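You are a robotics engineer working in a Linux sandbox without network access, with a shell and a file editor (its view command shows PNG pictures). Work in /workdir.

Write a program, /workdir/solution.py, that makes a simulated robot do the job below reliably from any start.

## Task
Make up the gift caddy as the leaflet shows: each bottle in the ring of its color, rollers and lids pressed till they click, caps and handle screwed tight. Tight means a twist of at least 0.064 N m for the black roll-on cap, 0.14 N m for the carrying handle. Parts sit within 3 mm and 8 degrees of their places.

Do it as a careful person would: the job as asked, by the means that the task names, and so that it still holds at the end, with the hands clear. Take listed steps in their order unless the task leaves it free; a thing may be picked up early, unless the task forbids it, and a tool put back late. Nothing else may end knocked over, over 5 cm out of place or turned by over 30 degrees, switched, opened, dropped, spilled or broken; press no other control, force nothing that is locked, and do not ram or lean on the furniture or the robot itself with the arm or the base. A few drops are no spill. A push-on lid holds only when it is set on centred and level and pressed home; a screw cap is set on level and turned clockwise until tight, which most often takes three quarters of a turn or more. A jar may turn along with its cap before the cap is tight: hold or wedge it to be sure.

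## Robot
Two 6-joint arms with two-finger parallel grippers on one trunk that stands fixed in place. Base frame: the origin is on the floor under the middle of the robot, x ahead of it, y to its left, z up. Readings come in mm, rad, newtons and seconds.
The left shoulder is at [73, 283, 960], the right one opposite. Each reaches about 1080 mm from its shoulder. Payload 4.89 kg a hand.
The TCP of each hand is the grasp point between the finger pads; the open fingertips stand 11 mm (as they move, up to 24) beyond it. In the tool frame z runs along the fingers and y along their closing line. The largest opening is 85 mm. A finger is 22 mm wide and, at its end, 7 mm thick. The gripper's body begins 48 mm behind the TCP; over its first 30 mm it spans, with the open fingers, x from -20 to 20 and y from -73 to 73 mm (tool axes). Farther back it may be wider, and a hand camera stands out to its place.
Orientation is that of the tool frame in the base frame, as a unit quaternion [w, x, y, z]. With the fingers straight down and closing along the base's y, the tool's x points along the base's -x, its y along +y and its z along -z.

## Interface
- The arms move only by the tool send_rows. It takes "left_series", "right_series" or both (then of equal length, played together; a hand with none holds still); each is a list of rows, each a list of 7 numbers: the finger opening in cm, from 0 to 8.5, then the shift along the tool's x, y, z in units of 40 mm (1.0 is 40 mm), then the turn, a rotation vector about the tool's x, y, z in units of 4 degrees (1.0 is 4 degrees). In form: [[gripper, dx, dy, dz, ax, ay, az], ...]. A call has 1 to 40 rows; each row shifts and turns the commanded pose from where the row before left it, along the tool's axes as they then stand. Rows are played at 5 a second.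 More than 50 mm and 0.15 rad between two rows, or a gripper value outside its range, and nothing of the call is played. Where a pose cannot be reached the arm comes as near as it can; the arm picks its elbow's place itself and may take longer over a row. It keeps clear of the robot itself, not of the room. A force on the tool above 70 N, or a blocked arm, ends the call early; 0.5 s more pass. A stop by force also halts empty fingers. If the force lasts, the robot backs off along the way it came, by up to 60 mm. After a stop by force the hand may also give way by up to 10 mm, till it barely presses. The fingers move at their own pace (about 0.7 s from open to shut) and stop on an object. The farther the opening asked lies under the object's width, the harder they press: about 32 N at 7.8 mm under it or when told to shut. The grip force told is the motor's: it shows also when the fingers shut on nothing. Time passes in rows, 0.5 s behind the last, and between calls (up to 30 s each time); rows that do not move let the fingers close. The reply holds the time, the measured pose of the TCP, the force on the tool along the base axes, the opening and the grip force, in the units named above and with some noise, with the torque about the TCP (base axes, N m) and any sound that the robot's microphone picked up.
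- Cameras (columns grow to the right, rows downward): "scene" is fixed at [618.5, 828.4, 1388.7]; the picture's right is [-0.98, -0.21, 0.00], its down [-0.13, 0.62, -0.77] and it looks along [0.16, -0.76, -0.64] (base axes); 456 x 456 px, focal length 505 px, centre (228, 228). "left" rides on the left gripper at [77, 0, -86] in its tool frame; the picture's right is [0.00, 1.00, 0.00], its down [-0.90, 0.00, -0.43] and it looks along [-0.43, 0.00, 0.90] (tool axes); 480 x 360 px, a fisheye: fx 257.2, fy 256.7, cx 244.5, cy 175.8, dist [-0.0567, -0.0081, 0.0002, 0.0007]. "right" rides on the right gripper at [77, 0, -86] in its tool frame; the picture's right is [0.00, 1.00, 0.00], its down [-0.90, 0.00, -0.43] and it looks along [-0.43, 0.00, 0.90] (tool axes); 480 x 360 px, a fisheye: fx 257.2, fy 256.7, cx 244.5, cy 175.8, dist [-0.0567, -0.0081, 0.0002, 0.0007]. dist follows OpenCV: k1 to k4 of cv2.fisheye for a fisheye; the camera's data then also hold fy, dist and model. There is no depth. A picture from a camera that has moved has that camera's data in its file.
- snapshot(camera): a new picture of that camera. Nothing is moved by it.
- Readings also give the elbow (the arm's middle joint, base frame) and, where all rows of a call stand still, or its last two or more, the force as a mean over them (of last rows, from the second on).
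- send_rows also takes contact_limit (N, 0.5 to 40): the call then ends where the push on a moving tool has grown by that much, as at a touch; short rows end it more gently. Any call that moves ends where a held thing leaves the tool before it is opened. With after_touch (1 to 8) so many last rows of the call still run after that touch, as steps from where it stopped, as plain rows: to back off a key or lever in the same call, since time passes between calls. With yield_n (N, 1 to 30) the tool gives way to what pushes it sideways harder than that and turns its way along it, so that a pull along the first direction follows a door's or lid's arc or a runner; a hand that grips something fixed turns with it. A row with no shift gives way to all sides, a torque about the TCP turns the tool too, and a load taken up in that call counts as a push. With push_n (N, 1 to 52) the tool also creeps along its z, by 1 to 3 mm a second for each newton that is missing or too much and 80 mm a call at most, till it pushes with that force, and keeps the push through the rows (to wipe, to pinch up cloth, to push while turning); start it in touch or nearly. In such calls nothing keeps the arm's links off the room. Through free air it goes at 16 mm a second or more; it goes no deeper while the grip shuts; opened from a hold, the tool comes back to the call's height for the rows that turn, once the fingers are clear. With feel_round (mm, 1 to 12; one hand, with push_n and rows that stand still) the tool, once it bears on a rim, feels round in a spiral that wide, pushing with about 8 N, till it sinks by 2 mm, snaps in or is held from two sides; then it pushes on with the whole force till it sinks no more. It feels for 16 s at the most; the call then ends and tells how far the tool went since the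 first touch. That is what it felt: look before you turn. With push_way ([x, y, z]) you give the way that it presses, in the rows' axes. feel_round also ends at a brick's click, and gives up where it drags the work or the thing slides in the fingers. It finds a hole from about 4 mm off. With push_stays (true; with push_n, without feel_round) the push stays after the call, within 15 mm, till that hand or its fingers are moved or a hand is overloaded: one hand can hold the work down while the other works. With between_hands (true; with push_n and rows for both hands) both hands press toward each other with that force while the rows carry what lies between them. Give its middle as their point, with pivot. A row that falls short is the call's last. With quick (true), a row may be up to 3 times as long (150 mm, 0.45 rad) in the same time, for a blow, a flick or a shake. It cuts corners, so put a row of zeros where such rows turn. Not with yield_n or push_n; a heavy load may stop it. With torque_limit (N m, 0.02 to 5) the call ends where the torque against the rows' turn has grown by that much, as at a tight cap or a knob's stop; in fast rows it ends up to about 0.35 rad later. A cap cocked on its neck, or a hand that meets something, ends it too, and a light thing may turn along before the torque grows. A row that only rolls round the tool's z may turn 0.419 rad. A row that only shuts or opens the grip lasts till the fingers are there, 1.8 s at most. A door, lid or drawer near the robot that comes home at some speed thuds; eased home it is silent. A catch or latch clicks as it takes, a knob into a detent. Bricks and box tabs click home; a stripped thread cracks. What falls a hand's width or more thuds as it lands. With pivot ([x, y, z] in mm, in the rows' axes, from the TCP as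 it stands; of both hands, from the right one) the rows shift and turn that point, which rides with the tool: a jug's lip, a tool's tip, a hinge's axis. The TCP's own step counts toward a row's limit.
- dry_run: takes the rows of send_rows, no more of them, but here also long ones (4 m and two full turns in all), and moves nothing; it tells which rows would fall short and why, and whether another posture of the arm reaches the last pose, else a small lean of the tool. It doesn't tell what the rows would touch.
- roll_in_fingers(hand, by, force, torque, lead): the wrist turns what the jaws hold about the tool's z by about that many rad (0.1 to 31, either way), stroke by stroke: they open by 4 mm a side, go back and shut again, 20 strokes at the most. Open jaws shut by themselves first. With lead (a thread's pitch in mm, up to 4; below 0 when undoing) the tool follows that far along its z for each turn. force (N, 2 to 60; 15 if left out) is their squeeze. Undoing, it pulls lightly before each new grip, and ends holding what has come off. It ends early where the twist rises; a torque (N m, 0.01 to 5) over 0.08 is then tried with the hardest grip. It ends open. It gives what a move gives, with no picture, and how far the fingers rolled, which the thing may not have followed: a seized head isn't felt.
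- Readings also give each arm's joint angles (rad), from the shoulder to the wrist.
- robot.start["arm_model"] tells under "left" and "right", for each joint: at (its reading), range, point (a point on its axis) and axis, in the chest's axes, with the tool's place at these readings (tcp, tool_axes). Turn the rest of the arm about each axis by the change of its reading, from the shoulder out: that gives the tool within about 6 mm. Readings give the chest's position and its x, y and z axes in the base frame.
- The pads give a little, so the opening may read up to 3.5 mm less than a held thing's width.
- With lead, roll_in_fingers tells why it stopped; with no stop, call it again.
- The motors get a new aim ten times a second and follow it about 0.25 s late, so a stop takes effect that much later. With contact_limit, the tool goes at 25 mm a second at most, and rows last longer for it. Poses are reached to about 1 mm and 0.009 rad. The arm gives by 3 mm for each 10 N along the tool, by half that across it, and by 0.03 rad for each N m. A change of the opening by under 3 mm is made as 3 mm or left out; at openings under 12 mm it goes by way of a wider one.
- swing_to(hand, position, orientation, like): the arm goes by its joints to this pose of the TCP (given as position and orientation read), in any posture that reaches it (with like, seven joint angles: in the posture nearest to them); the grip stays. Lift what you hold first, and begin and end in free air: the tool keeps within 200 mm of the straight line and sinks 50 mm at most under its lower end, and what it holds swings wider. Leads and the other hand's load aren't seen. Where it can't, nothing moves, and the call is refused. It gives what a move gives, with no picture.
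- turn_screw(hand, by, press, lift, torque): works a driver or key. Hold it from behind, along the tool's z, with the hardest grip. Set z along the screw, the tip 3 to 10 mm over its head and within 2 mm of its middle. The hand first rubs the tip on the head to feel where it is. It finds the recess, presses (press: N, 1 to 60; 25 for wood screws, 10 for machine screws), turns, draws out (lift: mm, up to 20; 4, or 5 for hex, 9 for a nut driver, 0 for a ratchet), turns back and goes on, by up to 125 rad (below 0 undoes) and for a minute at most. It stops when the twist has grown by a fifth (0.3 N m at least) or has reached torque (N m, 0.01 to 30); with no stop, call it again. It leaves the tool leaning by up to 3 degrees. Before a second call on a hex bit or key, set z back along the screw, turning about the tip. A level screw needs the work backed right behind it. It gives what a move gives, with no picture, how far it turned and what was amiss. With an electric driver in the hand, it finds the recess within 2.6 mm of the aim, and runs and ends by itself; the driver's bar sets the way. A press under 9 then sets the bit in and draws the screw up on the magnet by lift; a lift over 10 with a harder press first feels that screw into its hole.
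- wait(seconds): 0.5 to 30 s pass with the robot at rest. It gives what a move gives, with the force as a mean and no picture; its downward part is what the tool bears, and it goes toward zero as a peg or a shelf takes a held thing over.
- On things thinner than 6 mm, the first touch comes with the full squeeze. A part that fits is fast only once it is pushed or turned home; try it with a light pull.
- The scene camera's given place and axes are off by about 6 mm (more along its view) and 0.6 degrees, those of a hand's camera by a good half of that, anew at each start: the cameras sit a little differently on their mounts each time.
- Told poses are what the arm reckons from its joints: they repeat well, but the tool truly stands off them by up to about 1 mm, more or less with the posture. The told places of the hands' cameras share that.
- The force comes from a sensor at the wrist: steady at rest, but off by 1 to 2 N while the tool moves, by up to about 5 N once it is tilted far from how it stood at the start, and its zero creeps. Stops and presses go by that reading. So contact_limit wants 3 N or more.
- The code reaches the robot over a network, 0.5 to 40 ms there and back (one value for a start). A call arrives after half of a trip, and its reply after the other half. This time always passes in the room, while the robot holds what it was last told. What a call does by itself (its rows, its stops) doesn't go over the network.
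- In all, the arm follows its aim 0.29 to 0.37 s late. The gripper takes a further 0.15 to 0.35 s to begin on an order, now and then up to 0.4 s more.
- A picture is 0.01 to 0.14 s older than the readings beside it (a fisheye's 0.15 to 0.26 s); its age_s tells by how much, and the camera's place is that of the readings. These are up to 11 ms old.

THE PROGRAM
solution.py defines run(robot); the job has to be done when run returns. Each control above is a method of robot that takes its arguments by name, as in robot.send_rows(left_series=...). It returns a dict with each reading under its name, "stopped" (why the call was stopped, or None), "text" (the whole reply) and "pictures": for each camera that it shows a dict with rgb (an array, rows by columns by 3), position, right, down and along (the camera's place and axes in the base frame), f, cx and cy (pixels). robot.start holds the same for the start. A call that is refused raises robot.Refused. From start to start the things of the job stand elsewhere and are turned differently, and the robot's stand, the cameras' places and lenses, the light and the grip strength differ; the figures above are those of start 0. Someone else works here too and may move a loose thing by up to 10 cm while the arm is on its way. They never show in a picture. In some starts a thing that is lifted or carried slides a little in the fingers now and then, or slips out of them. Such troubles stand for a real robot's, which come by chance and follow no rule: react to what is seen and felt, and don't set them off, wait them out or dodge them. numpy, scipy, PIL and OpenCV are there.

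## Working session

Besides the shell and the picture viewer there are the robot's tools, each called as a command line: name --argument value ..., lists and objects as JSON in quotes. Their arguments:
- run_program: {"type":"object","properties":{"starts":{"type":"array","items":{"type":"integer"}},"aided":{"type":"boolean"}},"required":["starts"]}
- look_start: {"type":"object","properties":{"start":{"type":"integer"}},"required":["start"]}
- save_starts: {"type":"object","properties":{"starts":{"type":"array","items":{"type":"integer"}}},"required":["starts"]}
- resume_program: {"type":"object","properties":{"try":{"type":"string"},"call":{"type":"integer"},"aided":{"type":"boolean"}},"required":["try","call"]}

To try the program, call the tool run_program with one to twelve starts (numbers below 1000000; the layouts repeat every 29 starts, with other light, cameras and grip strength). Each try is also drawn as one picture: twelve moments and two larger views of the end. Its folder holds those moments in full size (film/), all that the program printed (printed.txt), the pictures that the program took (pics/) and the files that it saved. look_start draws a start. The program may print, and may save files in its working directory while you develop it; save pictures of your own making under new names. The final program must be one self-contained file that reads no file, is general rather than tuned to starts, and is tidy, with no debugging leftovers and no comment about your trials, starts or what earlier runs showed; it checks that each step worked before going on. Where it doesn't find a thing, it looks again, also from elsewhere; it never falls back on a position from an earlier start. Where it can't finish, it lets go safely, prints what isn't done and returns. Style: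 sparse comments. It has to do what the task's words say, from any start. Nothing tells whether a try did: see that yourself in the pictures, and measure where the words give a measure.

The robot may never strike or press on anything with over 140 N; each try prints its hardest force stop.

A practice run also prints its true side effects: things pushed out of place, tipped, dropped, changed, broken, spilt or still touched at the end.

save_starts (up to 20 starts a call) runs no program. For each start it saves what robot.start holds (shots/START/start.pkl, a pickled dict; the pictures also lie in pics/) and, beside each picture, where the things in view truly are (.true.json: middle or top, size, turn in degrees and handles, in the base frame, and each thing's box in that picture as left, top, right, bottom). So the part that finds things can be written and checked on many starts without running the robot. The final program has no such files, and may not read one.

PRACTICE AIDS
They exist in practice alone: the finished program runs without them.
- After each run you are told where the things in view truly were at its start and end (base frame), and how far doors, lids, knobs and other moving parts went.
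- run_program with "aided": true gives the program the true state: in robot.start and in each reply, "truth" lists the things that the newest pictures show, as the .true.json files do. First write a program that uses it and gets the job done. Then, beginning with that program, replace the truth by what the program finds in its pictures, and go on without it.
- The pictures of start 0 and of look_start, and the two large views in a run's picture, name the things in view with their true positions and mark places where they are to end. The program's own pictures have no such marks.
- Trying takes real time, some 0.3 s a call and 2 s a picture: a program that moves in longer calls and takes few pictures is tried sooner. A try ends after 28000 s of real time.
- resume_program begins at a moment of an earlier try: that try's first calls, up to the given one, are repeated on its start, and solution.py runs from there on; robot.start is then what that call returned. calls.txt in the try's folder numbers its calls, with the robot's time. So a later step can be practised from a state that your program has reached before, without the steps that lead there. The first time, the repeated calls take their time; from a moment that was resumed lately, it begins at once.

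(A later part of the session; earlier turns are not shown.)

```bash
cd /workdir; cat src/g_job.py
```

```text
# ---------------------------------------------------------------- moving and looking

SLIM = 20.0
AROUND = np.arange(12) * np.pi / 6


def sights(elevation, *azimuths):
    """Directions from which to look at something."""
    return heading(np.array(azimuths, float)) * np.cos(rad(elevation)) + UP * np.sin(rad(elevation))


def azimuth(vector):
    return np.arctan2(vector[1], vector[0])


class Cell:
    """The two hands over the table."""

    def __init__(self, robot):
        self.link = Link(robot)
        self.hands = [Hand(self.link, name) for name in HANDS]
        right = self.hands[1].body()
        self.scene = Scene((right[:, 1] - right[:, 3]).min() - TRAVEL_ROOM - 5)

    def other(self, hand):
        return self.hands[hand is self.hands[0]]

    def travel(self, hand, p, R, opening=None, then=(), shove=True):
        """Takes a hand to a pose. The other makes room for the way there, and for the poses that follow."""
        other = self.other(hand)
        for last in (False, True) if shove and not other.busy else (True,):
            if last or gap(hand.body((p, R), *then), other.body()) > TRAVEL_ROOM - 5:
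                legs = route(hand.arm, (hand.p, hand.R), (p, R), hand.shape(opening), self.scene.solids(), other.body())
                if legs is not None:
                    hand.opening = hand.opening if opening is None else opening
                    return hand.follow(legs)
            if not last:
                self.park_all(other, hand)
        raise Trouble(f"the {hand.name} hand has no free way")

    def park(self, hand):
        self.travel(hand, np.array([480, SIDE[hand.name] * 330, 1060.0]), downward(), shove=False)

    def park_all(self, hand, blocker):
        """Parks a hand, and before it the other if that is in the way."""
        try:
            self.park(hand)
        except Trouble:
            self.park(blocker)
            self.park(hand)

    def vantage(self, hand, target, wanted, distances, earlier=(), others=None, floor=CRUISE - 15):
        """A free pose for looking at a target from about one of the wanted directions, but not as before."""
        p, R, eye, q = lookouts(hand.arm, target, [*distances, 1.25 * max(distances), 1.6 * max(distances)])
        sight, now = unit(eye - target), hand.arm.joints(hand.p, hand.R)[0]
        cost = 4 * (1 - (sight @ wanted.T).max(1)) + norm(eye - target) / 70 + 0.2 * abs(q - now).max(1)
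        for view in earlier:
            cost += 8 * np.maximum(sight @ unit(view.eye - target) - 0.7, 0)
        solids, best = self.scene.solids(), None
        for batch in np.array_split(np.argsort(cost), len(cost) // 30 + 1):
            if not len(batch) or best and best[0] < cost[batch[0]]:
                break
            balls = carry(hand_balls(SLIM), p[batch], R[batch])
            clear = np.minimum(room(balls, solids, others), room(hand.arm.balls(q[batch]), solids, others))
            line = target + sight[batch, None] * np.arange(32, min(distances) - 10, 8)[:, None]
            hidden = room(np.concatenate([line, np.zeros_like(line[..., :1])], -1), solids, others) < 3
            free = (clear > TRAVEL_ROOM) & ((balls[..., 2] - balls[..., 3]).min(1) > floor)
            costs = np.where(free, cost[batch] + 2 * hidden, np.inf)
            if costs.min() < (best[0] if best else np.inf):
                best = costs.min(), batch[costs.argmin()]
        if not best:
            raise Trouble(f"the {hand.name} hand has no place to look from")
        return p[best[1]], R[best[1]]

    def look_at(self, hand, target, wanted, distances, earlier=(), others=None, floor=CRUISE - 15):
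        other = self.other(hand)
        if others is None and (other.busy or other.load):
            others = other.body()
        self.travel(hand, *self.vantage(hand, target, wanted, distances, earlier, others, floor), SLIM, shove=others is None)
        return hand.look()

    def sweep(self, turned=0.0):
        """Looks over the whole table, each hand over its own half."""
        for hand in self.hands:
            side = SIDE[hand.name]
            for x, y, bearing in ((700, 420, -150), (830, 440, -100), (950, 350, 180), (930, 150, 150),
                                  (820, 240, 100), (700, 180, 160)):
                try:
                    yield self.look_at(hand, np.array([x, side * y, TABLE + 15]),
                                       sights(62, side * rad(bearing) + turned), (230, 270, 320))
                except Trouble:
                    continue

    def circle(self, hand, count, distances=(220, 260, 310), elevation=58):
        """Views of the caddy from several sides."""
        views = []
        for _ in range(count):
            with suppress(Trouble):
                views.append(self.look_at(hand, self.scene.caddy.at([0, 0, 35]), sights(elevation, *AROUND), distances, views))
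        if not views:
            raise Trouble("the caddy cannot be looked at")
        return views

    def survey(self, turned=0.0):
        """Finds everything on the table, and how the cameras truly sit."""
        scene, pictures = self.scene, self.link.robot.start["pictures"]
        views = list(self.sweep(turned))
        scene.find_caddy(views)
        close = [view for hand in self.hands[::-1] for view in self.circle(hand, 3)]
        scene.find_caddy(close)
        priors = {scene.caddy: ON_TABLE, **{hand.mount: MOUNT for hand in self.hands}}
        pairs = [(scene.caddy, view) for view in close + facing(scene.caddy.p, views)]
        for hand in self.hands:
            view = View(pictures[hand.name], hand.mount)
            for pad in hand.first_pads:
                priors[pad] = FIXED
                pairs.append((pad, view))
        adjust(priors, pairs, (12, 9, 7, 5, 3, 2, 2))
        if agreement(scene.caddy, close) < 0.6:
            raise Trouble("the cameras do not agree on the caddy")
        scene.survey(views + close)

    def regain_caddy(self):
        hand = min(self.hands, key=lambda hand: bool(hand.load))
        views = self.circle(hand, 3, (280, 330, 380))
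        self.scene.find_caddy(views)
        self.scene.refresh(views)

    def withdraw(self, hand):
        """Gets a hand out from among the things, up or back, whichever has more room."""
        hand.sync()
        if hand.load and not hand.holds():
            hand.load = None
        if hand.p[2] > CRUISE + 90:
            return
        solids, balls = self.scene.solids(), hand.shape()
        ends = [hand.p + way * HOVER * far for far in (1, 0.5) for way in (UP, -hand.R[:, 2], unit(UP - hand.R[:, 2]))]
        ends = [end for end in ends if hand.arm.joints(end, hand.R)[1] > -0.03]
        if ends:
            hand.move(max(ends, key=lambda end: room(carry(balls, end, hand.R), solids, self.other(hand).body())),
                      step=5, rest=1, contact_limit=25)
            hand.sync()


# ---------------------------------------------------------------- the job

# The pitch, how far the hand bears down and aside, the twist (N m) taken as tight, and the least and most turn till then.
Thread = namedtuple("Thread", "pitch bearing wedge tight least most")
THREADS = {"cap": Thread(3.0, 1.2, 0, 0.13, 5, 20), "handle": Thread(1.25, 2.5, 0, 0.21, 18, 50)}
WEDGED_CAP = Thread(3.0, 6.5, 5.5, 0.09, 12, 24)
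PRESSED = ("roller", "lid")
PROBES = np.vstack([[0, 0, 0], 0.9 * heading(np.arange(4) * np.pi / 2), 1.7 * heading((np.arange(6) + 0.5) * np.pi / 3)])
FIRM = 0.2, 0.002
STEPS = 14


def title(site):
    return " ".join(filter(None, (site.colour, site.kind)))


def held_slack(R, shift, tilt):
    """How firmly the pose of a part is known that can slide and swing between the pads."""
    axes = block_diag(R, R)
    return axes @ np.diag(np.array([shift, 0.05, shift, 0.002, tilt, 0.002]) ** -2.0) @ axes.T


class Job(Cell):
    def __init__(self, robot):
        super().__init__(robot)
        self.done, self.clicked, self.turned, self.steps = set(), set(), {}, Counter()

    def suits(self, part, site):
        return part.kind == site.kind and (part.kind != "bottle" or part.colour == site.colour)

    def seat_station(self, hand, site, solids, choice=None):
        seat = SEATS[site.kind]
        return Station(hand.arm, self.scene.seat(site, seat.release), solids, choice, rise=seat.mouth - seat.release + 25)

    def direct(self, part, site, solids, limit):
        """The best hand and plan for taking a part straight to its site."""
        best = None
        for hand in self.hands:
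            here = Station(hand.arm, part, solids)
            if here.least.min() < limit and (plan := best_plan(here, self.seat_station(hand, site, solids), limit=limit)):
                best, limit = (plan, hand, part), plan.cost
        return best

    def layovers(self, hand, part, site):
        """Poses in which to put a part down, with the cost of taking it on to its site from there."""
        solids, found = self.scene.solids(part), []
        centre = np.array([740, SIDE[hand.name] * 230])
        for spot in self.scene.spots(part, centre):
            for pose in resting_poses(part, spot):
                if room(skin(pose) + [0, 0, 5, 0], solids) > 2.5:
                    onward = site and self.direct(pose, site, solids, 7)
                    found.append(((onward[0].cost if onward else 9) + 0.7 * (pose.axis[2] < 0.5), pose))
        return sorted(found, key=lambda option: option[0])

    def indirect(self, part, site):
        """The best hand and plan for taking a part to a place from which it can go on."""
        solids, best, limit = self.scene.solids(part), None, 24.0
        for hand in sorted(self.hands, key=lambda hand: -SIDE[hand.name] * part.p[1]):
            here = Station(hand.arm, part, solids)
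            if best or not (alone := best_plan(here)):
                continue
            for onward, pose in self.layovers(hand, part, site):
                if onward + alone.cost + 0.5 < limit and (
                        plan := best_plan(here, Station(hand.arm, pose, solids), limit=limit - onward)):
                    best, limit = (plan, hand, part), plan.cost + onward
        return best

    def choose(self, parts, site):
        """The plan, hand and part with which to go on. A part in the way is moved first."""
        best, limit = None, 5.6
        for part in parts if site else ():
            if option := self.direct(part, site, self.scene.solids(part), limit):
                best, limit = option, option[0].cost
        for part in parts:
            best = best or self.indirect(part, site)
        for part in parts if site else ():
            for other in sorted(self.scene.loose, key=lambda other: norm(other.middle - part.middle))[1:4]:
                solids = self.scene.solids(part, other)
                if not best and any(best_plan(Station(hand.arm, part, solids)) for hand in self.hands):
                    best = self.indirect(other, None)
        if not best:
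            raise Trouble(f"no grasp reaches the {parts[0].kind}")
        return best

    def find(self, site):
        """The loose parts that suit a site. If none is known, it looks for them."""
        views, looks = [], itertools.chain(self.sweep(), self.sweep(np.pi / 2), self.sweep(np.pi))
        while not (parts := [part for part in self.scene.loose if self.suits(part, site)]):
            more = list(itertools.islice(looks, 6))
            if not more:
                raise Trouble(f"no {title(site)} was found")
            views += more
            self.scene.track_caddy(facing(self.scene.caddy.p, views) or views)
            self.scene.refresh(views)
        return parts

    def fetch(self, site):
        """Looks closely at a part for the site and picks it up."""
        scene = self.scene
        _, hand, part = self.choose(self.find(site), site)
        onward, bearing, views = site if self.suits(part, site) else None, azimuth(part.axis), []
        for _ in range(2):
            wanted = sights(50, *bearing + (AROUND if abs(part.axis[2]) > 0.9 else
                                            np.array([0.6, -0.6, np.pi + 0.6, np.pi - 0.6])))
            views.append(self.look_at(hand, part.middle, wanted, (165, 190, 230), views))
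        scene.boards = [fit(board, views, slack((1, 1, 1e-3), 1e-5, 0.01), (6, 4, 3))
                        if norm(board.p - part.p) < 220 else board for board in scene.boards]
        for _ in range(3):
            kind, middle = part.kind, part.middle
            part = scene.examine(part, views)
            scene.refresh(views, middle)
            if not part:
                raise Trouble(f"the {kind} is not where it was")
            if onward and not self.suits(part, site):
                raise Trouble("the bottle has another colour")
            (_, grasp, (stance, *_)), hand, part = self.choose([part], onward)
            self.travel(hand, stance.p - stance.R[:, 2] * STANDOFF, stance.R, stance.opening,
                        [(stance.p, stance.R), (stance.p + UP * HOVER, stance.R)])
            views.append(hand.look())
            seen = rested(fit(part.moved(part.p, part.R), views), views)
            good, count = support(seen, views[-1])
            if good < 0.3 * count - 3:
                del scene.loose[part]
                raise Trouble(f"the {kind} is not where it was")
            swing = np.cross(part.axis, seen.axis)
            if norm(seen.middle - part.middle) + norm(swing) * 12 < 3.5:
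                del scene.loose[part]
                scene.loose[seen] = 1.0
                p = seen.middle + turn(swing) @ (stance.p - part.middle)
                return self.pick(hand, seen, p, turn(swing) @ stance.R, grasp.width)
        raise Trouble(f"the pose of the {part.kind} stays unclear")

    def pick(self, hand, part, p, R, width):
        opening = hand.opening
        hand.settle(p - R[:, 2] * 32, R)
        if hand.move(p, R, step=4, rest=1, contact_limit=5):
            if norm(hand.p - p) > 3:
                raise Trouble(f"the fingers met something on the way to the {part.kind}")
            hand.move(hand.p + UP * 0.8)
        hand.grip(width - SQUEEZE)
        if not hand.holds():
            hand.grip(opening)
            raise Trouble(f"the fingers missed the {part.kind}")
        hand.take(part)
        hand.misses = 0
        del self.scene.loose[part]
        if abs(hand.load.axis[1]) < 0.3:
            hand.load = hand.load.moved(hand.load.p * [1, 0, 1], upright(unit(hand.load.axis * [1, 0, 1])))
        if hand.move(hand.p + UP * HOVER, step=5, rest=2, contact_limit=15):
            raise Trouble(f"the {part.kind} is caught")
        hand.sync()
        return hand

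    def read_load(self, hand, views):
        """The load as the hand took it, unless the views plainly show that it has slid or swung."""
        part, R = hand.carried(), hand.measured()[1]
        best, least = part, agreement(fit(hand.carried(), views, held_slack(R, *FIRM), (5, 3, 2)), views)
        for tilt, gain in ((FIRM[1], 0.08), (0.3, 0.15)) if least < 0.85 else ():
< truncated lines 303-351 >
...iors = {part: held_slack(hand.R, *FIRM), scene.caddy: slack((2, 2, 0.1), 1e-4, 0.02), views[1].mount: slack(0.4, 0.001)}
        if host.kind:
            below = scene.seat(host)
            priors[below] = slack((0.3, 0.3, 0.05), 1e-3)
        adjust(priors, [(thing, view) for thing in priors if thing.kind != "mount" for view in views], (5, 4, 3, 2, 2))
        if agreement(part, views) > 0.5:
            hand.take(part)
        if host.kind and agreement(below, views) > 0.5:
            offset = scene.caddy.local(below.p)[:2] - site.at
            scene.seated[host][:2] = site.at + offset / max(1, norm(offset) / 0.7)
        return scene.seat(host if host.kind else site).p * [1, 1, 0]

    def probe(self, hand, p, R, depth):
        """Lowers the load from just over its seat. If it meets a rim, it comes back up."""
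        hand.move(p, R, rest=2)
        free = hand.push()
        if not hand.move(p - UP * 4.5, R, step=1.5, rest=3, contact_limit=22) and hand.push() < free + 2.5:
            hand.move(p - UP * depth, R, step=2, rest=2, contact_limit=7)
            if hand.measured()[0][2] < p[2] - depth + 3:
                return True
        hand.move(p, R, step=5)
        return False

    def insert(self, hand, site, stance):
        """Sets the load into its seat while the other hand watches, and lets go."""
        scene, seat, watcher = self.scene, SEATS[site.kind], self.other(hand)

        def over(height):
            return self.aim(hand, target + UP * (scene.caddy.p[2] + height), UP, stance.R)

        target = scene.seat(site).p * [1, 1, 0]
        way = [over(seat.mouth + 25), over(seat.release), (stance.p - stance.R[:, 2] * STANDOFF, stance.R)]
        bearing = azimuth(stance.p + stance.R @ CAMERA_AT - target)
        look = (scene.seat(site, seat.mouth).p, sights(30, *bearing + rad([70, -70, 115, -115])), (160, 190, 230))
        self.travel(hand, *way[0], then=way[1:])
        self.look_at(watcher, *look, others=hand.body(*way), floor=TABLE + 45)
        for height in (seat.mouth + 5, seat.mouth + 2):
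            target = self.gauge(hand, site, [hand.look(), watcher.look()])
            p, R = over(height)
            if norm(p - hand.p) > 45 or hand.arm.joints(p, R)[1] < 0:
                raise Trouble(f"the {site.kind} has shifted in the fingers")
            if norm((p - hand.p)[:2]) > 3:
                hand.settle(p + UP * (hand.p - p)[2], R)
            hand.settle(p, R)
        hand.misses += 1
        clicks = self.link.clicks
        if not any(self.probe(hand, p + aside, R, seat.mouth + 2 - seat.release) for aside in PROBES):
            raise Trouble(f"the {site.kind} does not find its seat")
        scene.seated[site] = np.r_[scene.caddy.local(target)[:2], min(seat.release - 0.5, seat.home + 6)]
        self.turned[site] = 0.0
        self.let_go(hand, stance.opening)
        if self.link.clicks > clicks:
            self.clicked.add(site)
        self.confirm(site, [hand.look(), watcher.look()], seat.release - 1)

    def confirm(self, site, views, height, play=3.0):
        """Makes sure that a part sits on its site with its foot at about some height, and returns the height seen."""
        scene, views = self.scene, list(views)
        for last in (False, True):
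            scene.track_caddy(views)
            due = scene.seat(site, height)
            seen = fit(scene.seat(site, height), views, slack((1, 1, 2), 0.03), (8, 6, 4, 3, 2))
            off = seen.middle - due.middle
            if agreement(seen, views) > 0.45 and norm(off[:2]) < 2.5 and abs(off[2]) < play and seen.axis[2] > 0.99:
                return height + off[2]
            for hand in self.hands * (not last):
                with suppress(Trouble):
                    views.append(self.look_at(hand, due.middle, sights(40, *AROUND), (170, 200, 240), views))
        del scene.seated[site]
        self.done.discard(site)
        self.clicked.discard(site)
        scene.refresh(views, due.middle, 200)
        raise Trouble(f"the {title(site)} does not sit in its place")

    def bring(self, site):
        hand = next((hand for hand in self.hands if hand.load), None) or self.fetch(site)
        if not self.suits(hand.load, site):
            return self.put_down(hand, None)
        stance = self.seat_station(hand, site, self.scene.solids(), [grasp_of(hand.load, hand.width)]).stance(0)
        if stance and hand.misses < 2:
            self.insert(hand, site, stance)
        else:
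            self.put_down(hand, site)

    def press(self, site):
        """Presses a part home with the shut fingertips, step by step, till it clicks."""
        part, solids = self.scene.seat(site, SEATS[site.kind].home), self.scene.solids(site)
        plans = [(plan.cost + 0.002 * norm(hand.p - part.p), plan.stances[0], hand) for hand in self.hands
                 if (plan := best_plan(Station(hand.arm, part, solids, presses(site.kind))))]
        if not plans:
            raise Trouble(f"no hand can press the {site.kind}")
        _, (_, p, R, _), hand = min(plans, key=lambda option: option[0])
        self.travel(hand, p + UP * 30, R, 0, [(p, R)])
        hand.settle(p + UP * 16, R)
        free, clicks, force = hand.push(), self.link.clicks, 0
        if hand.move(p + UP * 4.5, R, step=2.5, rest=3, contact_limit=5) or hand.push() > free + 3:
            self.withdraw(hand)
            self.confirm(site, [hand.look()], SEATS[site.kind].home)
            raise Trouble(f"the {site.kind} stands too high")
        while force < (20 if site in self.clicked else 48):
            hand.move(hand.p - UP * (3 if force < 35 else 1.5), rest=3)
            force = hand.push() - free
            if self.link.clicks > clicks:
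                self.clicked.add(site)
            if hand.measured()[0][2] < p[2] - 4:
                break
        low = hand.measured()[0][2] - p[2]
        hand.move(p + UP * 30, R, step=10, rest=2)
        hand.sync()
        if abs(low) > 3 or site not in self.clicked:
            self.confirm(site, [hand.look()], SEATS[site.kind].home)
            raise Trouble(f"the {site.kind} has not clicked")
        self.scene.seated[site][2] = SEATS[site.kind].home
        self.done.add(site)

    def screw_plan(self, site):
        """The hand and strokes for screwing, and for a cap the stance in which the other hand holds the bottle."""
        scene, best, limit = self.scene, None, np.inf
        bottle = site._replace(kind="bottle")
        for hand in self.hands:
            holder = self.other(hand)
            stances = holds(holder.arm, scene.seat(bottle), scene.solids(bottle)) if site.kind == "cap" else []
            bodies = itertools.chain([None], (holder.body((hold.p, hold.R), opening=hold.opening) for hold in stances))
            plans = strokes(hand.arm, scene.seat(site), scene.solids(site), bodies)
            for count, (hold, plan) in enumerate(zip([None, *stances], plans)):
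                if (cost := plan.cost + (hold.cost if hold else 12 * (site.kind == "cap"))) < limit:
                    best, limit = (hand, plan, hold), cost
                if limit < 2 + count / 15 or not (hold or plan.grasp):
                    break
        if not best:
            raise Trouble(f"no hand can turn the {site.kind}")
        return best

    def approach(self, hand, p, R, opening, way):
        """Brings the open fingers round something in the caddy, allowing for what their own camera sees."""
        local = self.scene.caddy.local(p)
        self.travel(hand, p - way, R, opening, [(p, R)])
        if not self.scene.track_caddy([hand.look()]):
            raise CaddyMoved
        p = self.scene.caddy.at(local)
        hand.settle(p - way * 0.8, R)
        if hand.move(p, R, step=4, rest=2, contact_limit=5):
            raise Trouble("the fingers met something in the caddy")

    def stroke(self, hand, site, plan, thread, stop, rows):
        """Grips, turns till the stroke ends or the torque has risen by the stop, and lets go.

        Returns the turn, the twist that went with letting go, and the sensor's drift that stayed.
        """
        foot, angle, zero = self.scene.seat(site).p, plan.first, hand.wrench()
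        inward = unit((self.scene.caddy.p - foot) * [1, 1, 0])
        hand.grip(plan.grasp.width - SQUEEZE)
        if not hand.holds():
            raise Trouble(f"the fingers missed the {site.kind}")
        while angle > plan.last + 0.01:
            early = self.turned[site] + plan.first - angle < thread.least
            angles = np.maximum(angle - np.arange(1, 7 if early else rows + 1) * np.pi / 24, plan.last)
            sinks = thread.bearing + (plan.first - angles) * thread.pitch / (2 * np.pi)
            hand.play([spun(plan.grasp, foot + thread.wedge * inward - UP * sink, at) for at, sink in zip(angles, sinks)])
            angle = angles[-1]
            if hand.twist(foot, zero) > stop:
                break
        hand.play([(hand.p, hand.R)])
        loaded = hand.wrench()
        hand.grip(plan.grasp.width + STROKE_PLAY)
        return plan.first - angle, -hand.twist(foot, loaded), hand.twist(foot, zero)

    def tighten(self, hand, site, plan, thread):
        """Strokes on till the part is tight, and tells whether it got so."""
        seated, twist, drift = self.scene.seated[site], 0, 0
        while self.turned[site] < thread.most:
            swept, twist, drift = self.stroke(hand, site, plan, thread, thread.tight + 0.04 + max(drift, 0),
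                                              1 if twist > thread.tight / 2 else 2)
            self.turned[site] += swept
            if twist > thread.tight and (self.turned[site] > thread.least or not thread.wedge):
                return True
            seated[2] = max(seated[2] - swept * thread.pitch / (2 * np.pi), SEATS[site.kind].home)
            way = [spun(plan.grasp, self.scene.seat(site).p, angle)
                   for angle in np.linspace(plan.first - swept, plan.first, 2 + int(swept / 0.3))]
            hand.play(way, quick=True)
            hand.sync()
            hand.settle(*way[-1])
        self.turned[site] = thread.most / 2
        return False

    def screw(self, site):
        """Screws a part down till it is tight. A bottle is held by the other hand, or else wedged in its ring."""
        scene = self.scene
        hand, plan, hold = self.screw_plan(site)
        holder, opening = self.other(hand), plan.grasp.width + STROKE_PLAY
        way = [spun(plan.grasp, scene.seat(site).p, angle) for angle in np.linspace(plan.first, plan.last, 12)]
        try:
            if hold:
                self.approach(holder, hold.p, hold.R, hold.opening, hold.R[:, 2] * STANDOFF)
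                holder.busy = True
                holder.grip(hold.opening - STROKE_PLAY - SQUEEZE)
                if not holder.holds():
                    raise Trouble("the fingers missed the bottle")
            elif gap(hand.body(*way), holder.body()) < TRAVEL_ROOM:
                self.park_all(holder, hand)
            self.approach(hand, *spun(plan.grasp, scene.seat(site).p, plan.first), opening, -UP * HOVER)
            tight = self.tighten(hand, site, plan, WEDGED_CAP if site.kind == "cap" and not hold else THREADS[site.kind])
        finally:
            for each, width in ((hand, opening), (holder, hold and hold.opening)):
                if width and each.holds():
                    each.grip(width)
            holder.busy = False
        hand.move(hand.p + UP * HOVER, step=10, rest=2)
        hand.sync()
        if hold:
            self.let_go(holder, hold.opening)
        else:
            self.look_at(holder, scene.seat(site).middle, sights(30, *AROUND), (190, 230), others=hand.body())
        views = [hand.look(), holder.look()]
        height = self.confirm(site, views, SEATS[site.kind].home + 2, 5)
        if not tight or height > SEATS[site.kind].home + 1.8:
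            raise Trouble(f"the {site.kind} is not screwed home")
        scene.seated[site][2] = SEATS[site.kind].home
        self.done.add(site)

    def advance(self, site):
        if site not in self.scene.seated:
            self.bring(site)
        elif site.kind in PRESSED:
            self.press(site)
        elif site.kind in THREADS:
            self.screw(site)
        else:
            self.done.add(site)

    def recover(self, trouble):
        print(f"{trouble}; trying again")
        for hand in self.hands:
            with suppress(Trouble):
                self.withdraw(hand)
        if isinstance(trouble, CaddyMoved):
            with suppress(Trouble):
                self.regain_caddy()

    def next_site(self, kind):
        """Of the open sites of a kind, one that is begun, or else the one that has been tried least."""
        sites = [site for i, site in enumerate(SITES) if site.kind == kind and site not in self.done
                 and self.steps[site] < STEPS and all(other in self.done for other in SITES[:i] if other.at == site.at)]
        begun = [site for site in sites if site in self.scene.seated
                 or any(hand.load and self.suits(hand.load, site) for hand in self.hands)]
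        return min(begun or sites, key=lambda site: self.steps[site] // 3, default=None)

    def attempt(self, step, *arguments):
        try:
            step(*arguments)
            return True
        except (Trouble, np.linalg.LinAlgError) as trouble:
            self.recover(trouble)
            return False

    def audit(self):
        """Looks at the finished parts once more. What no longer sits in its place is open again."""
        views = [view for hand in self.hands for view in self.circle(hand, 2, (230, 270, 310), 40)]
        if not self.scene.track_caddy(views):
            raise CaddyMoved
        for site in SITES:
            if site in self.done and site.kind in ("cap", "lid", "dipper", "handle"):
                self.attempt(self.confirm, site, views, SEATS[site.kind].home)

    def assemble(self):
        for kind in PARTS:
            while site := self.next_site(kind):
                self.steps[site] += 1
                self.attempt(self.advance, site)

    def work(self):
        if any(self.attempt(self.survey, turned) for turned in (0, 0.7, 1.4)):
            self.assemble()
            any(self.attempt(self.audit) for _ in range(2))
            self.assemble()

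    def finish(self):
        """Puts down what is still held, takes the hands clear and tells what is not done."""
        for hand in self.hands:
            with suppress(Trouble):
                if hand.load:
                    self.put_down(hand, None)
        for hand in self.hands:
            with suppress(Trouble):
                self.park_all(hand, self.other(hand))
        missing = [title(site) for site in SITES if site not in self.done]
        print("Not done: " + ", ".join(missing) if missing else "The caddy is made up.")


def run(robot):
    job = Job(robot)
    try:
        job.work()
    finally:
        job.finish()
```

```bash
cd /workdir; sed -n 295,356p src/g_job.py; cat src/f_scene.py
```

```text
        hand.sync()
        return hand

    def read_load(self, hand, views):
        """The load as the hand took it, unless the views plainly show that it has slid or swung."""
        part, R = hand.carried(), hand.measured()[1]
        best, least = part, agreement(fit(hand.carried(), views, held_slack(R, *FIRM), (5, 3, 2)), views)
        for tilt, gain in ((FIRM[1], 0.08), (0.3, 0.15)) if least < 0.85 else ():
            tries = [fit(part.moved(part.p - UP * slide, part.R), views, held_slack(R, 6, tilt), (14, 10, 7, 5, 3, 2))
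                     for slide in (0, 10)]
            score, seen = max(((agreement(seen, views), seen) for seen in tries), key=lambda option: option[0])
            if score > max(least + gain, 0.5):
                best, least = seen, score
        return best

    def aim(self, hand, foot, axis, R):
        """The tool pose nearest to R that gives the load a foot and an axis."""
        R = Rotation.align_vectors(axis, R @ hand.load.axis)[0].as_matrix() @ R
        return foot - R @ hand.load.p, R

    def let_go(self, hand, opening):
        hand.load = None
        hand.grip(opening)
        hand.move(hand.p - hand.R[:, 2] * STANDOFF, step=10, rest=2)
        hand.sync()

    def put_down(self, hand, site):
        """Leaves the load on a free spot, if possible so that it can be taken to the site from there."""
        part, solids, best = hand.carried(), self.scene.solids(), None
        choice = [grasp_of(hand.load, hand.width)]
        for onward, pose in self.layovers(hand, part, site):
            if best and onward + 0.5 > best[0]:
                break
            pose = pose.moved(pose.p + UP, pose.R)
            stance = Station(hand.arm, pose, solids, choice).stance(0)
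            if stance and (not best or onward + stance.cost < best[0]):
                best = onward + stance.cost, pose, stance
        if not best:
            raise Trouble(f"there is no place for the {part.kind}")
        _, pose, stance = best
        p, R = stance.p, stance.R
        self.travel(hand, p + UP * HOVER, R, then=[(p, R), (p - R[:, 2] * STANDOFF, R)])
        if not hand.move(p + UP * 3, R, step=3, rest=2, contact_limit=6):
            free = hand.push()
            while hand.push() < free + 1 and hand.p[2] > p[2] - 4:
                hand.move(hand.p - UP * 1.5, rest=3)
        self.scene.loose[pose.moved(pose.p - UP, pose.R)] = 1.0
        self.let_go(hand, stance.opening)

    def gauge(self, hand, site, views):
        """Measures the load against its seat in the views of both hands. Returns the seat's x and y."""
        scene = self.scene
        if not scene.track_caddy(views):
            raise CaddyMoved
        part, host = self.read_load(hand, views), site._replace(kind=SEATS[site.kind].host)
        views[1].mount = views[1].mount.moved(views[1].mount.p, views[1].mount.R)
        priors = {part: held_slack(hand.R, *FIRM), scene.caddy: slack((2, 2, 0.1), 1e-4, 0.02), views[1].mount: slack(0.4, 0.001)}
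        if host.kind:
            below = scene.seat(host)
            priors[below] = slack((0.3, 0.3, 0.05), 1e-3)
        adjust(priors, [(thing, view) for thing in priors if thing.kind != "mount" for view in views], (5, 4, 3, 2, 2))
        if agreement(part, views) > 0.5:
# ---------------------------------------------------------------- what is known of the table

Site = namedtuple("Site", "kind at colour")
# Heights of a part's foot over the table: where it meets its seat, where it is let go, and where it ends.
Seat = namedtuple("Seat", "mouth release home host")
SEATS = {
    "bottle": Seat(24.8, 9.8, 9, None), "roller": Seat(83, 78.5, 75.3, "bottle"), "cap": Seat(97, 76.6, 71.5, "bottle"),
    "pot": Seat(24.8, 9.8, 9, None), "lid": Seat(44, 37.5, 35.2, "pot"),
    "dipper": Seat(24.8, 9.8, 9, None), "handle": Seat(24.8, 18.2, 11.5, None),
}
SITES = ([Site(kind, at, colour) for kind in PARTS[:3] for at, colour in zip(RINGS, COLOURS)]
         + [Site(kind, at, None) for kind in ("pot", "lid") for at in WELLS]
         + [Site("dipper", DIPPER_HOLE, None), Site("handle", INSERT, None)])
COUNT = {kind: sum(site.kind == kind for site in SITES) for kind in PARTS}

CELL = 10
GRID = np.stack(np.meshgrid(np.arange(450.0, 1250, CELL), np.arange(-850.0, 850, CELL), TABLE, indexing="ij"), -1)[:, :, 0]
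REACH = (600, 1050), (-600, 600)
TRUNK = box((-500, -200, 0), (230, 200, 1100))


def top_view(views, *channels):
    """For each cell of the table's plane, the share of the views that show one of the channels there."""
    total = weight = 0
    for view in views:
        cover, *shares = view.read(GRID, "cover", *channels)
        near = (cover < 0.5) / norm(GRID - view.eye) ** 4
        total, weight = total + near * sum(shares), weight + near
    return total / (weight + 1e-13)


def witnessed(part, views):
    return sum(good > 0.5 * count > 3 for good, count in (support(part, view) for view in views))


def rested(part, views):
    """The part, set level if it plainly stands or lies flat on the table or on a board."""
    if LENGTH[part.kind] > 50 and part.axis[2] < -0.7:
        part = fit(flipped(part), views)
    tilt, doubt = np.arcsin(np.clip(part.axis[2], -1, 1)), rad({"roller": 15, "pot": 4, "lid": 4}.get(part.kind, 7))
    if abs(tilt) > np.pi / 2 - doubt:
        axis, height = UP * np.sign(tilt), LENGTH[part.kind] / 2
    elif abs(tilt) < doubt and part.kind not in ("dipper", "handle"):
        axis, height = unit(part.axis * [1, 1, 0]), RADIUS[part.kind]
    else:
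        return part
    for level in (TABLE, TABLE + BOARD_SIZE[2]):
        if abs(part.middle[2] - height - level) < 3:
            middle = np.r_[part.middle[:2], level + height]
            part = part.moved(middle - axis * LENGTH[part.kind] / 2, upright(axis))
            return fit(part, views, slack((5, 5, 1e-3), 1e-4, 1), (3, 2, 2))
    return part


class Scene:
    def __init__(self, wall):
        self.caddy, self.boards, self.leaflet, self.bare = None, [], None, None
        self.loose, self.seated = {}, {}
        # Till the table has been seen, the hands stay high, near, and no farther right than they began.
        self.bounds = np.hstack([TRUNK, box((560, -1500, 0), (1500, 1500, TABLE + 155)),
                                 box((950, -1500, 0), (1500, 1500, 1100)), box((-500, -1500, 0), (1500, wall, 2500))])

    def seat(self, site, height=None):
        """The part as it sits on a site, or as it would with its foot at some height."""
        local = self.seated.get(site, np.r_[site.at, SEATS[site.kind].home])
        hidden = {"roller": SEATS["roller"].mouth, "cap": 0, "lid": 0}.get(site.kind, CADDY_SIZE[2])
        foot = self.caddy.at(local if height is None else [*local[:2], height])
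        return Thing(site.kind, foot, np.eye(3), site.colour, self.caddy.p[2] + hidden)

    def solids(self, *without):
        things = [self.caddy, self.leaflet, *self.boards, *self.loose]
        things += [self.seat(site) for site in self.seated if site not in without]
        return np.hstack([self.bounds] + [solids_of(thing) for thing in things if thing and thing not in without])

    def find_caddy(self, views):
        caddy = find_flat("caddy", views, REACH)
        if agreement(caddy, facing(caddy.p, views) or views) < 0.12:
            raise Trouble("the caddy was not seen")
        self.caddy = caddy

    def track_caddy(self, views):
        """Follows the caddy's small moves, and tells whether it is still about there."""
        caddy = fit(self.caddy.moved(self.caddy.p, self.caddy.R), views, slack((5, 5, 0.1), 1e-4, 0.05), (14, 9, 6, 4, 3, 2))
        if agreement(caddy, views) > 0.4:
            self.caddy = caddy
        return self.caddy is caddy

    def survey(self, views):
        """Finds the table, the wall along its right edge, the leaflet, the boards and the parts."""
        top = top_view(views, "table", "board")
        x, y = GRID[:, 0, 0], GRID[0, :, 1]
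        front = x[(top[:, abs(y) < 500].mean(1) > 0.5).argmax()] - CELL
        beside = y[top[(x > front + CELL) & (x < front + 250)].mean(0) < 0.4]
        right, left = beside[beside < -400].max(initial=y[0]) + CELL, beside[beside > 400].min(initial=y[-1])
        table = (x[:, None] > front) & (y >= right) & (y < left)
        self.bare = table & ((top > 0.5) | (top_view(views, "caddy", "stand") > 0.3))
        self.bounds = np.hstack([TRUNK, box((front, -1500, 0), (1500, 1500, TABLE)),
                                 box((-500, -1500, 0), (1500, right + 5, 2500)),
                                 box((-500, -1500, 0), (front + 30, right + 35, 2500))])
        self.leaflet = find_leaflet(table & (top_view(views, "leaflet") > 0.6), views)
        self.boards = find_boards(GRID[table & (top_view(views, "board") > 0.5)], views)
        self.refresh(views)

    def refresh(self, views, centre=None, radius=130):
        """Brings the loose parts up to date, everywhere or round a point."""
        def near(point):
            return centre is None or norm((point - centre)[:2]) < radius

        for part in list(self.loose):
            seen = facing(part.middle, views)
            if near(part.middle) and len(seen) > 1:
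                again = fit(part.moved(part.p, part.R), seen, slack(1, 0.05), (5, 3, 2))
                good, count = np.sum([support(again, view) for view in seen], 0)
                if good < 0.35 * count - 3:
                    del self.loose[part]
        for kind in PARTS:
            known = [part for part in [*self.loose, *map(self.seat, self.seated)] if part.kind == kind]
            for part in find_parts(kind, views, known, near):
                self.enter(part, facing(part.middle, views, 8))

    def enter(self, part, views):
        """Enters a loose part, unless better ones leave no room for it."""
        part = rested(part, views)
        if part.kind == "bottle":
            part.colour = COLOURS[colour_votes(part.at(SHAPES["bottle"][1].inner), views).argmax()]
        self.loose[part] = merit(part, views)
        kept = {}
        for other in sorted(self.loose, key=self.loose.get, reverse=True):
            rivals = [thing for thing in [*kept, *map(self.seat, self.seated)] if clash(other, thing)]
            if not rivals and (self.loose[other] > 0.9 or sum(thing.kind == other.kind for thing in [*kept, *self.seated])
                               < COUNT[other.kind]):
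                kept[other] = self.loose[other]
        self.loose = kept
        return part

    def examine(self, part, views):
        """The part's pose from close views, or None if it is gone."""
        self.loose.pop(part, None)
        tries = [fit(part.moved(part.p, part.R), views), fit(flipped(part), views),
                 part_near(part.kind, [part.middle], views)]
        best = max(tries, key=lambda thing: merit(thing, views) + 0.03 * (thing is tries[0]))
        if witnessed(best, views) < 2 or norm(best.middle - part.middle) > 25:
            return None
        best = self.enter(best, views)
        return best if best in self.loose else None

    def spots(self, part, centre):
        """A few free, level places for a part, well apart from each other."""
        solids, size, options = self.solids(part), LENGTH[part.kind] / 2 + 40, []
        cells = GRID.reshape(-1, 3)
        bare = self.bare.ravel() | (cdist(cells[:, :2], [part.middle[:2]])[:, 0] < LENGTH[part.kind] / 2)
        inland = cv2.distanceTransform(bare.reshape(self.bare.shape).astype(np.uint8), cv2.DIST_L2, 5).ravel() * CELL
        on_board = np.max([(BOARD_SIZE - abs(board.local(cells)))[:, :2].min(1) for board in self.boards] or [0 * inland], 0)
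        for level, space in ((TABLE, inland - 5), (TABLE + BOARD_SIZE[2], np.minimum(inland, 1.6 * on_board))):
            places = np.column_stack([cells[:, :2], np.tile([level + 6, 0], (len(cells), 1))])[:, None]
            above = solids[solids["p"][:, 2] + solids["extent"][:, 2] > level + 3]
            space = np.minimum(space, room(places, above, most=size))
            options += [(space[i] - 0.06 * norm(cells[i, :2] - centre), np.r_[cells[i, :2], level])
                        for i in np.flatnonzero(space > size - 22)]
        chosen = []
        for _, spot in sorted(options, key=lambda option: -option[0]):
            if len(chosen) < 4 and all(norm(spot - other) > 70 for other in chosen):
                chosen.append(spot)
        return chosen


def clash(thing, other):
    if thing.kind == other.kind:
        return overlap(thing, other)
    return any(room(np.r_[a.middle, 0][None], solids_of(b)) <= 0 for a, b in ((thing, other), (other, thing)))


def find_leaflet(mask, views):
    labels = cv2.connectedComponents(mask.astype(np.uint8))[1]
    cells = GRID[mask & (labels == np.bincount(labels[mask], minlength=1).argmax())]
    if len(cells) < 150:
        return None
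    foot = cells[cells[:, 0] < np.percentile(cells[:, 0], 2) + 60]
    tries = [fit(Thing("leaflet", [foot[:, 0].min() + 10, foot[:, 1].mean() + aside, TABLE], np.eye(3)), views,
                 slack((50, 50, 0.01), 1e-4, 0.3), (30, 25, 20, 14, 10, 6, 4)) for aside in (-60, 0, 60)]
    return max(tries, key=lambda thing: agreement(thing, views))


def find_boards(cells, views):
    boards = []
    while len(boards) < len(STANDS) and len(cells) > 150:
        crowd = cdist(cells, cells) < BOARD_SIZE[0] * 1.3
        group = cells[crowd[crowd.sum(1).argmax()]]
        centre, _, degrees = cv2.minAreaRect(group[:, :2].astype(np.float32))
        near = facing(np.r_[centre, TABLE], views, 10) or views
        tries = [fit(Thing(kind, [*centre, TABLE], turn(UP * rad(degrees + 90 * quarter))), near,
                     slack((50, 50, 0.01), 1e-4, 1), (14, 10, 6, 4, 3, 2)) for kind in STANDS for quarter in range(4)]
        boards.append(max(tries, key=lambda thing: merit(thing, near)))
        cells = cells[(abs(boards[-1].local(cells)) - BOARD_SIZE)[:, :2].max(1) > 25]
    return boards
```

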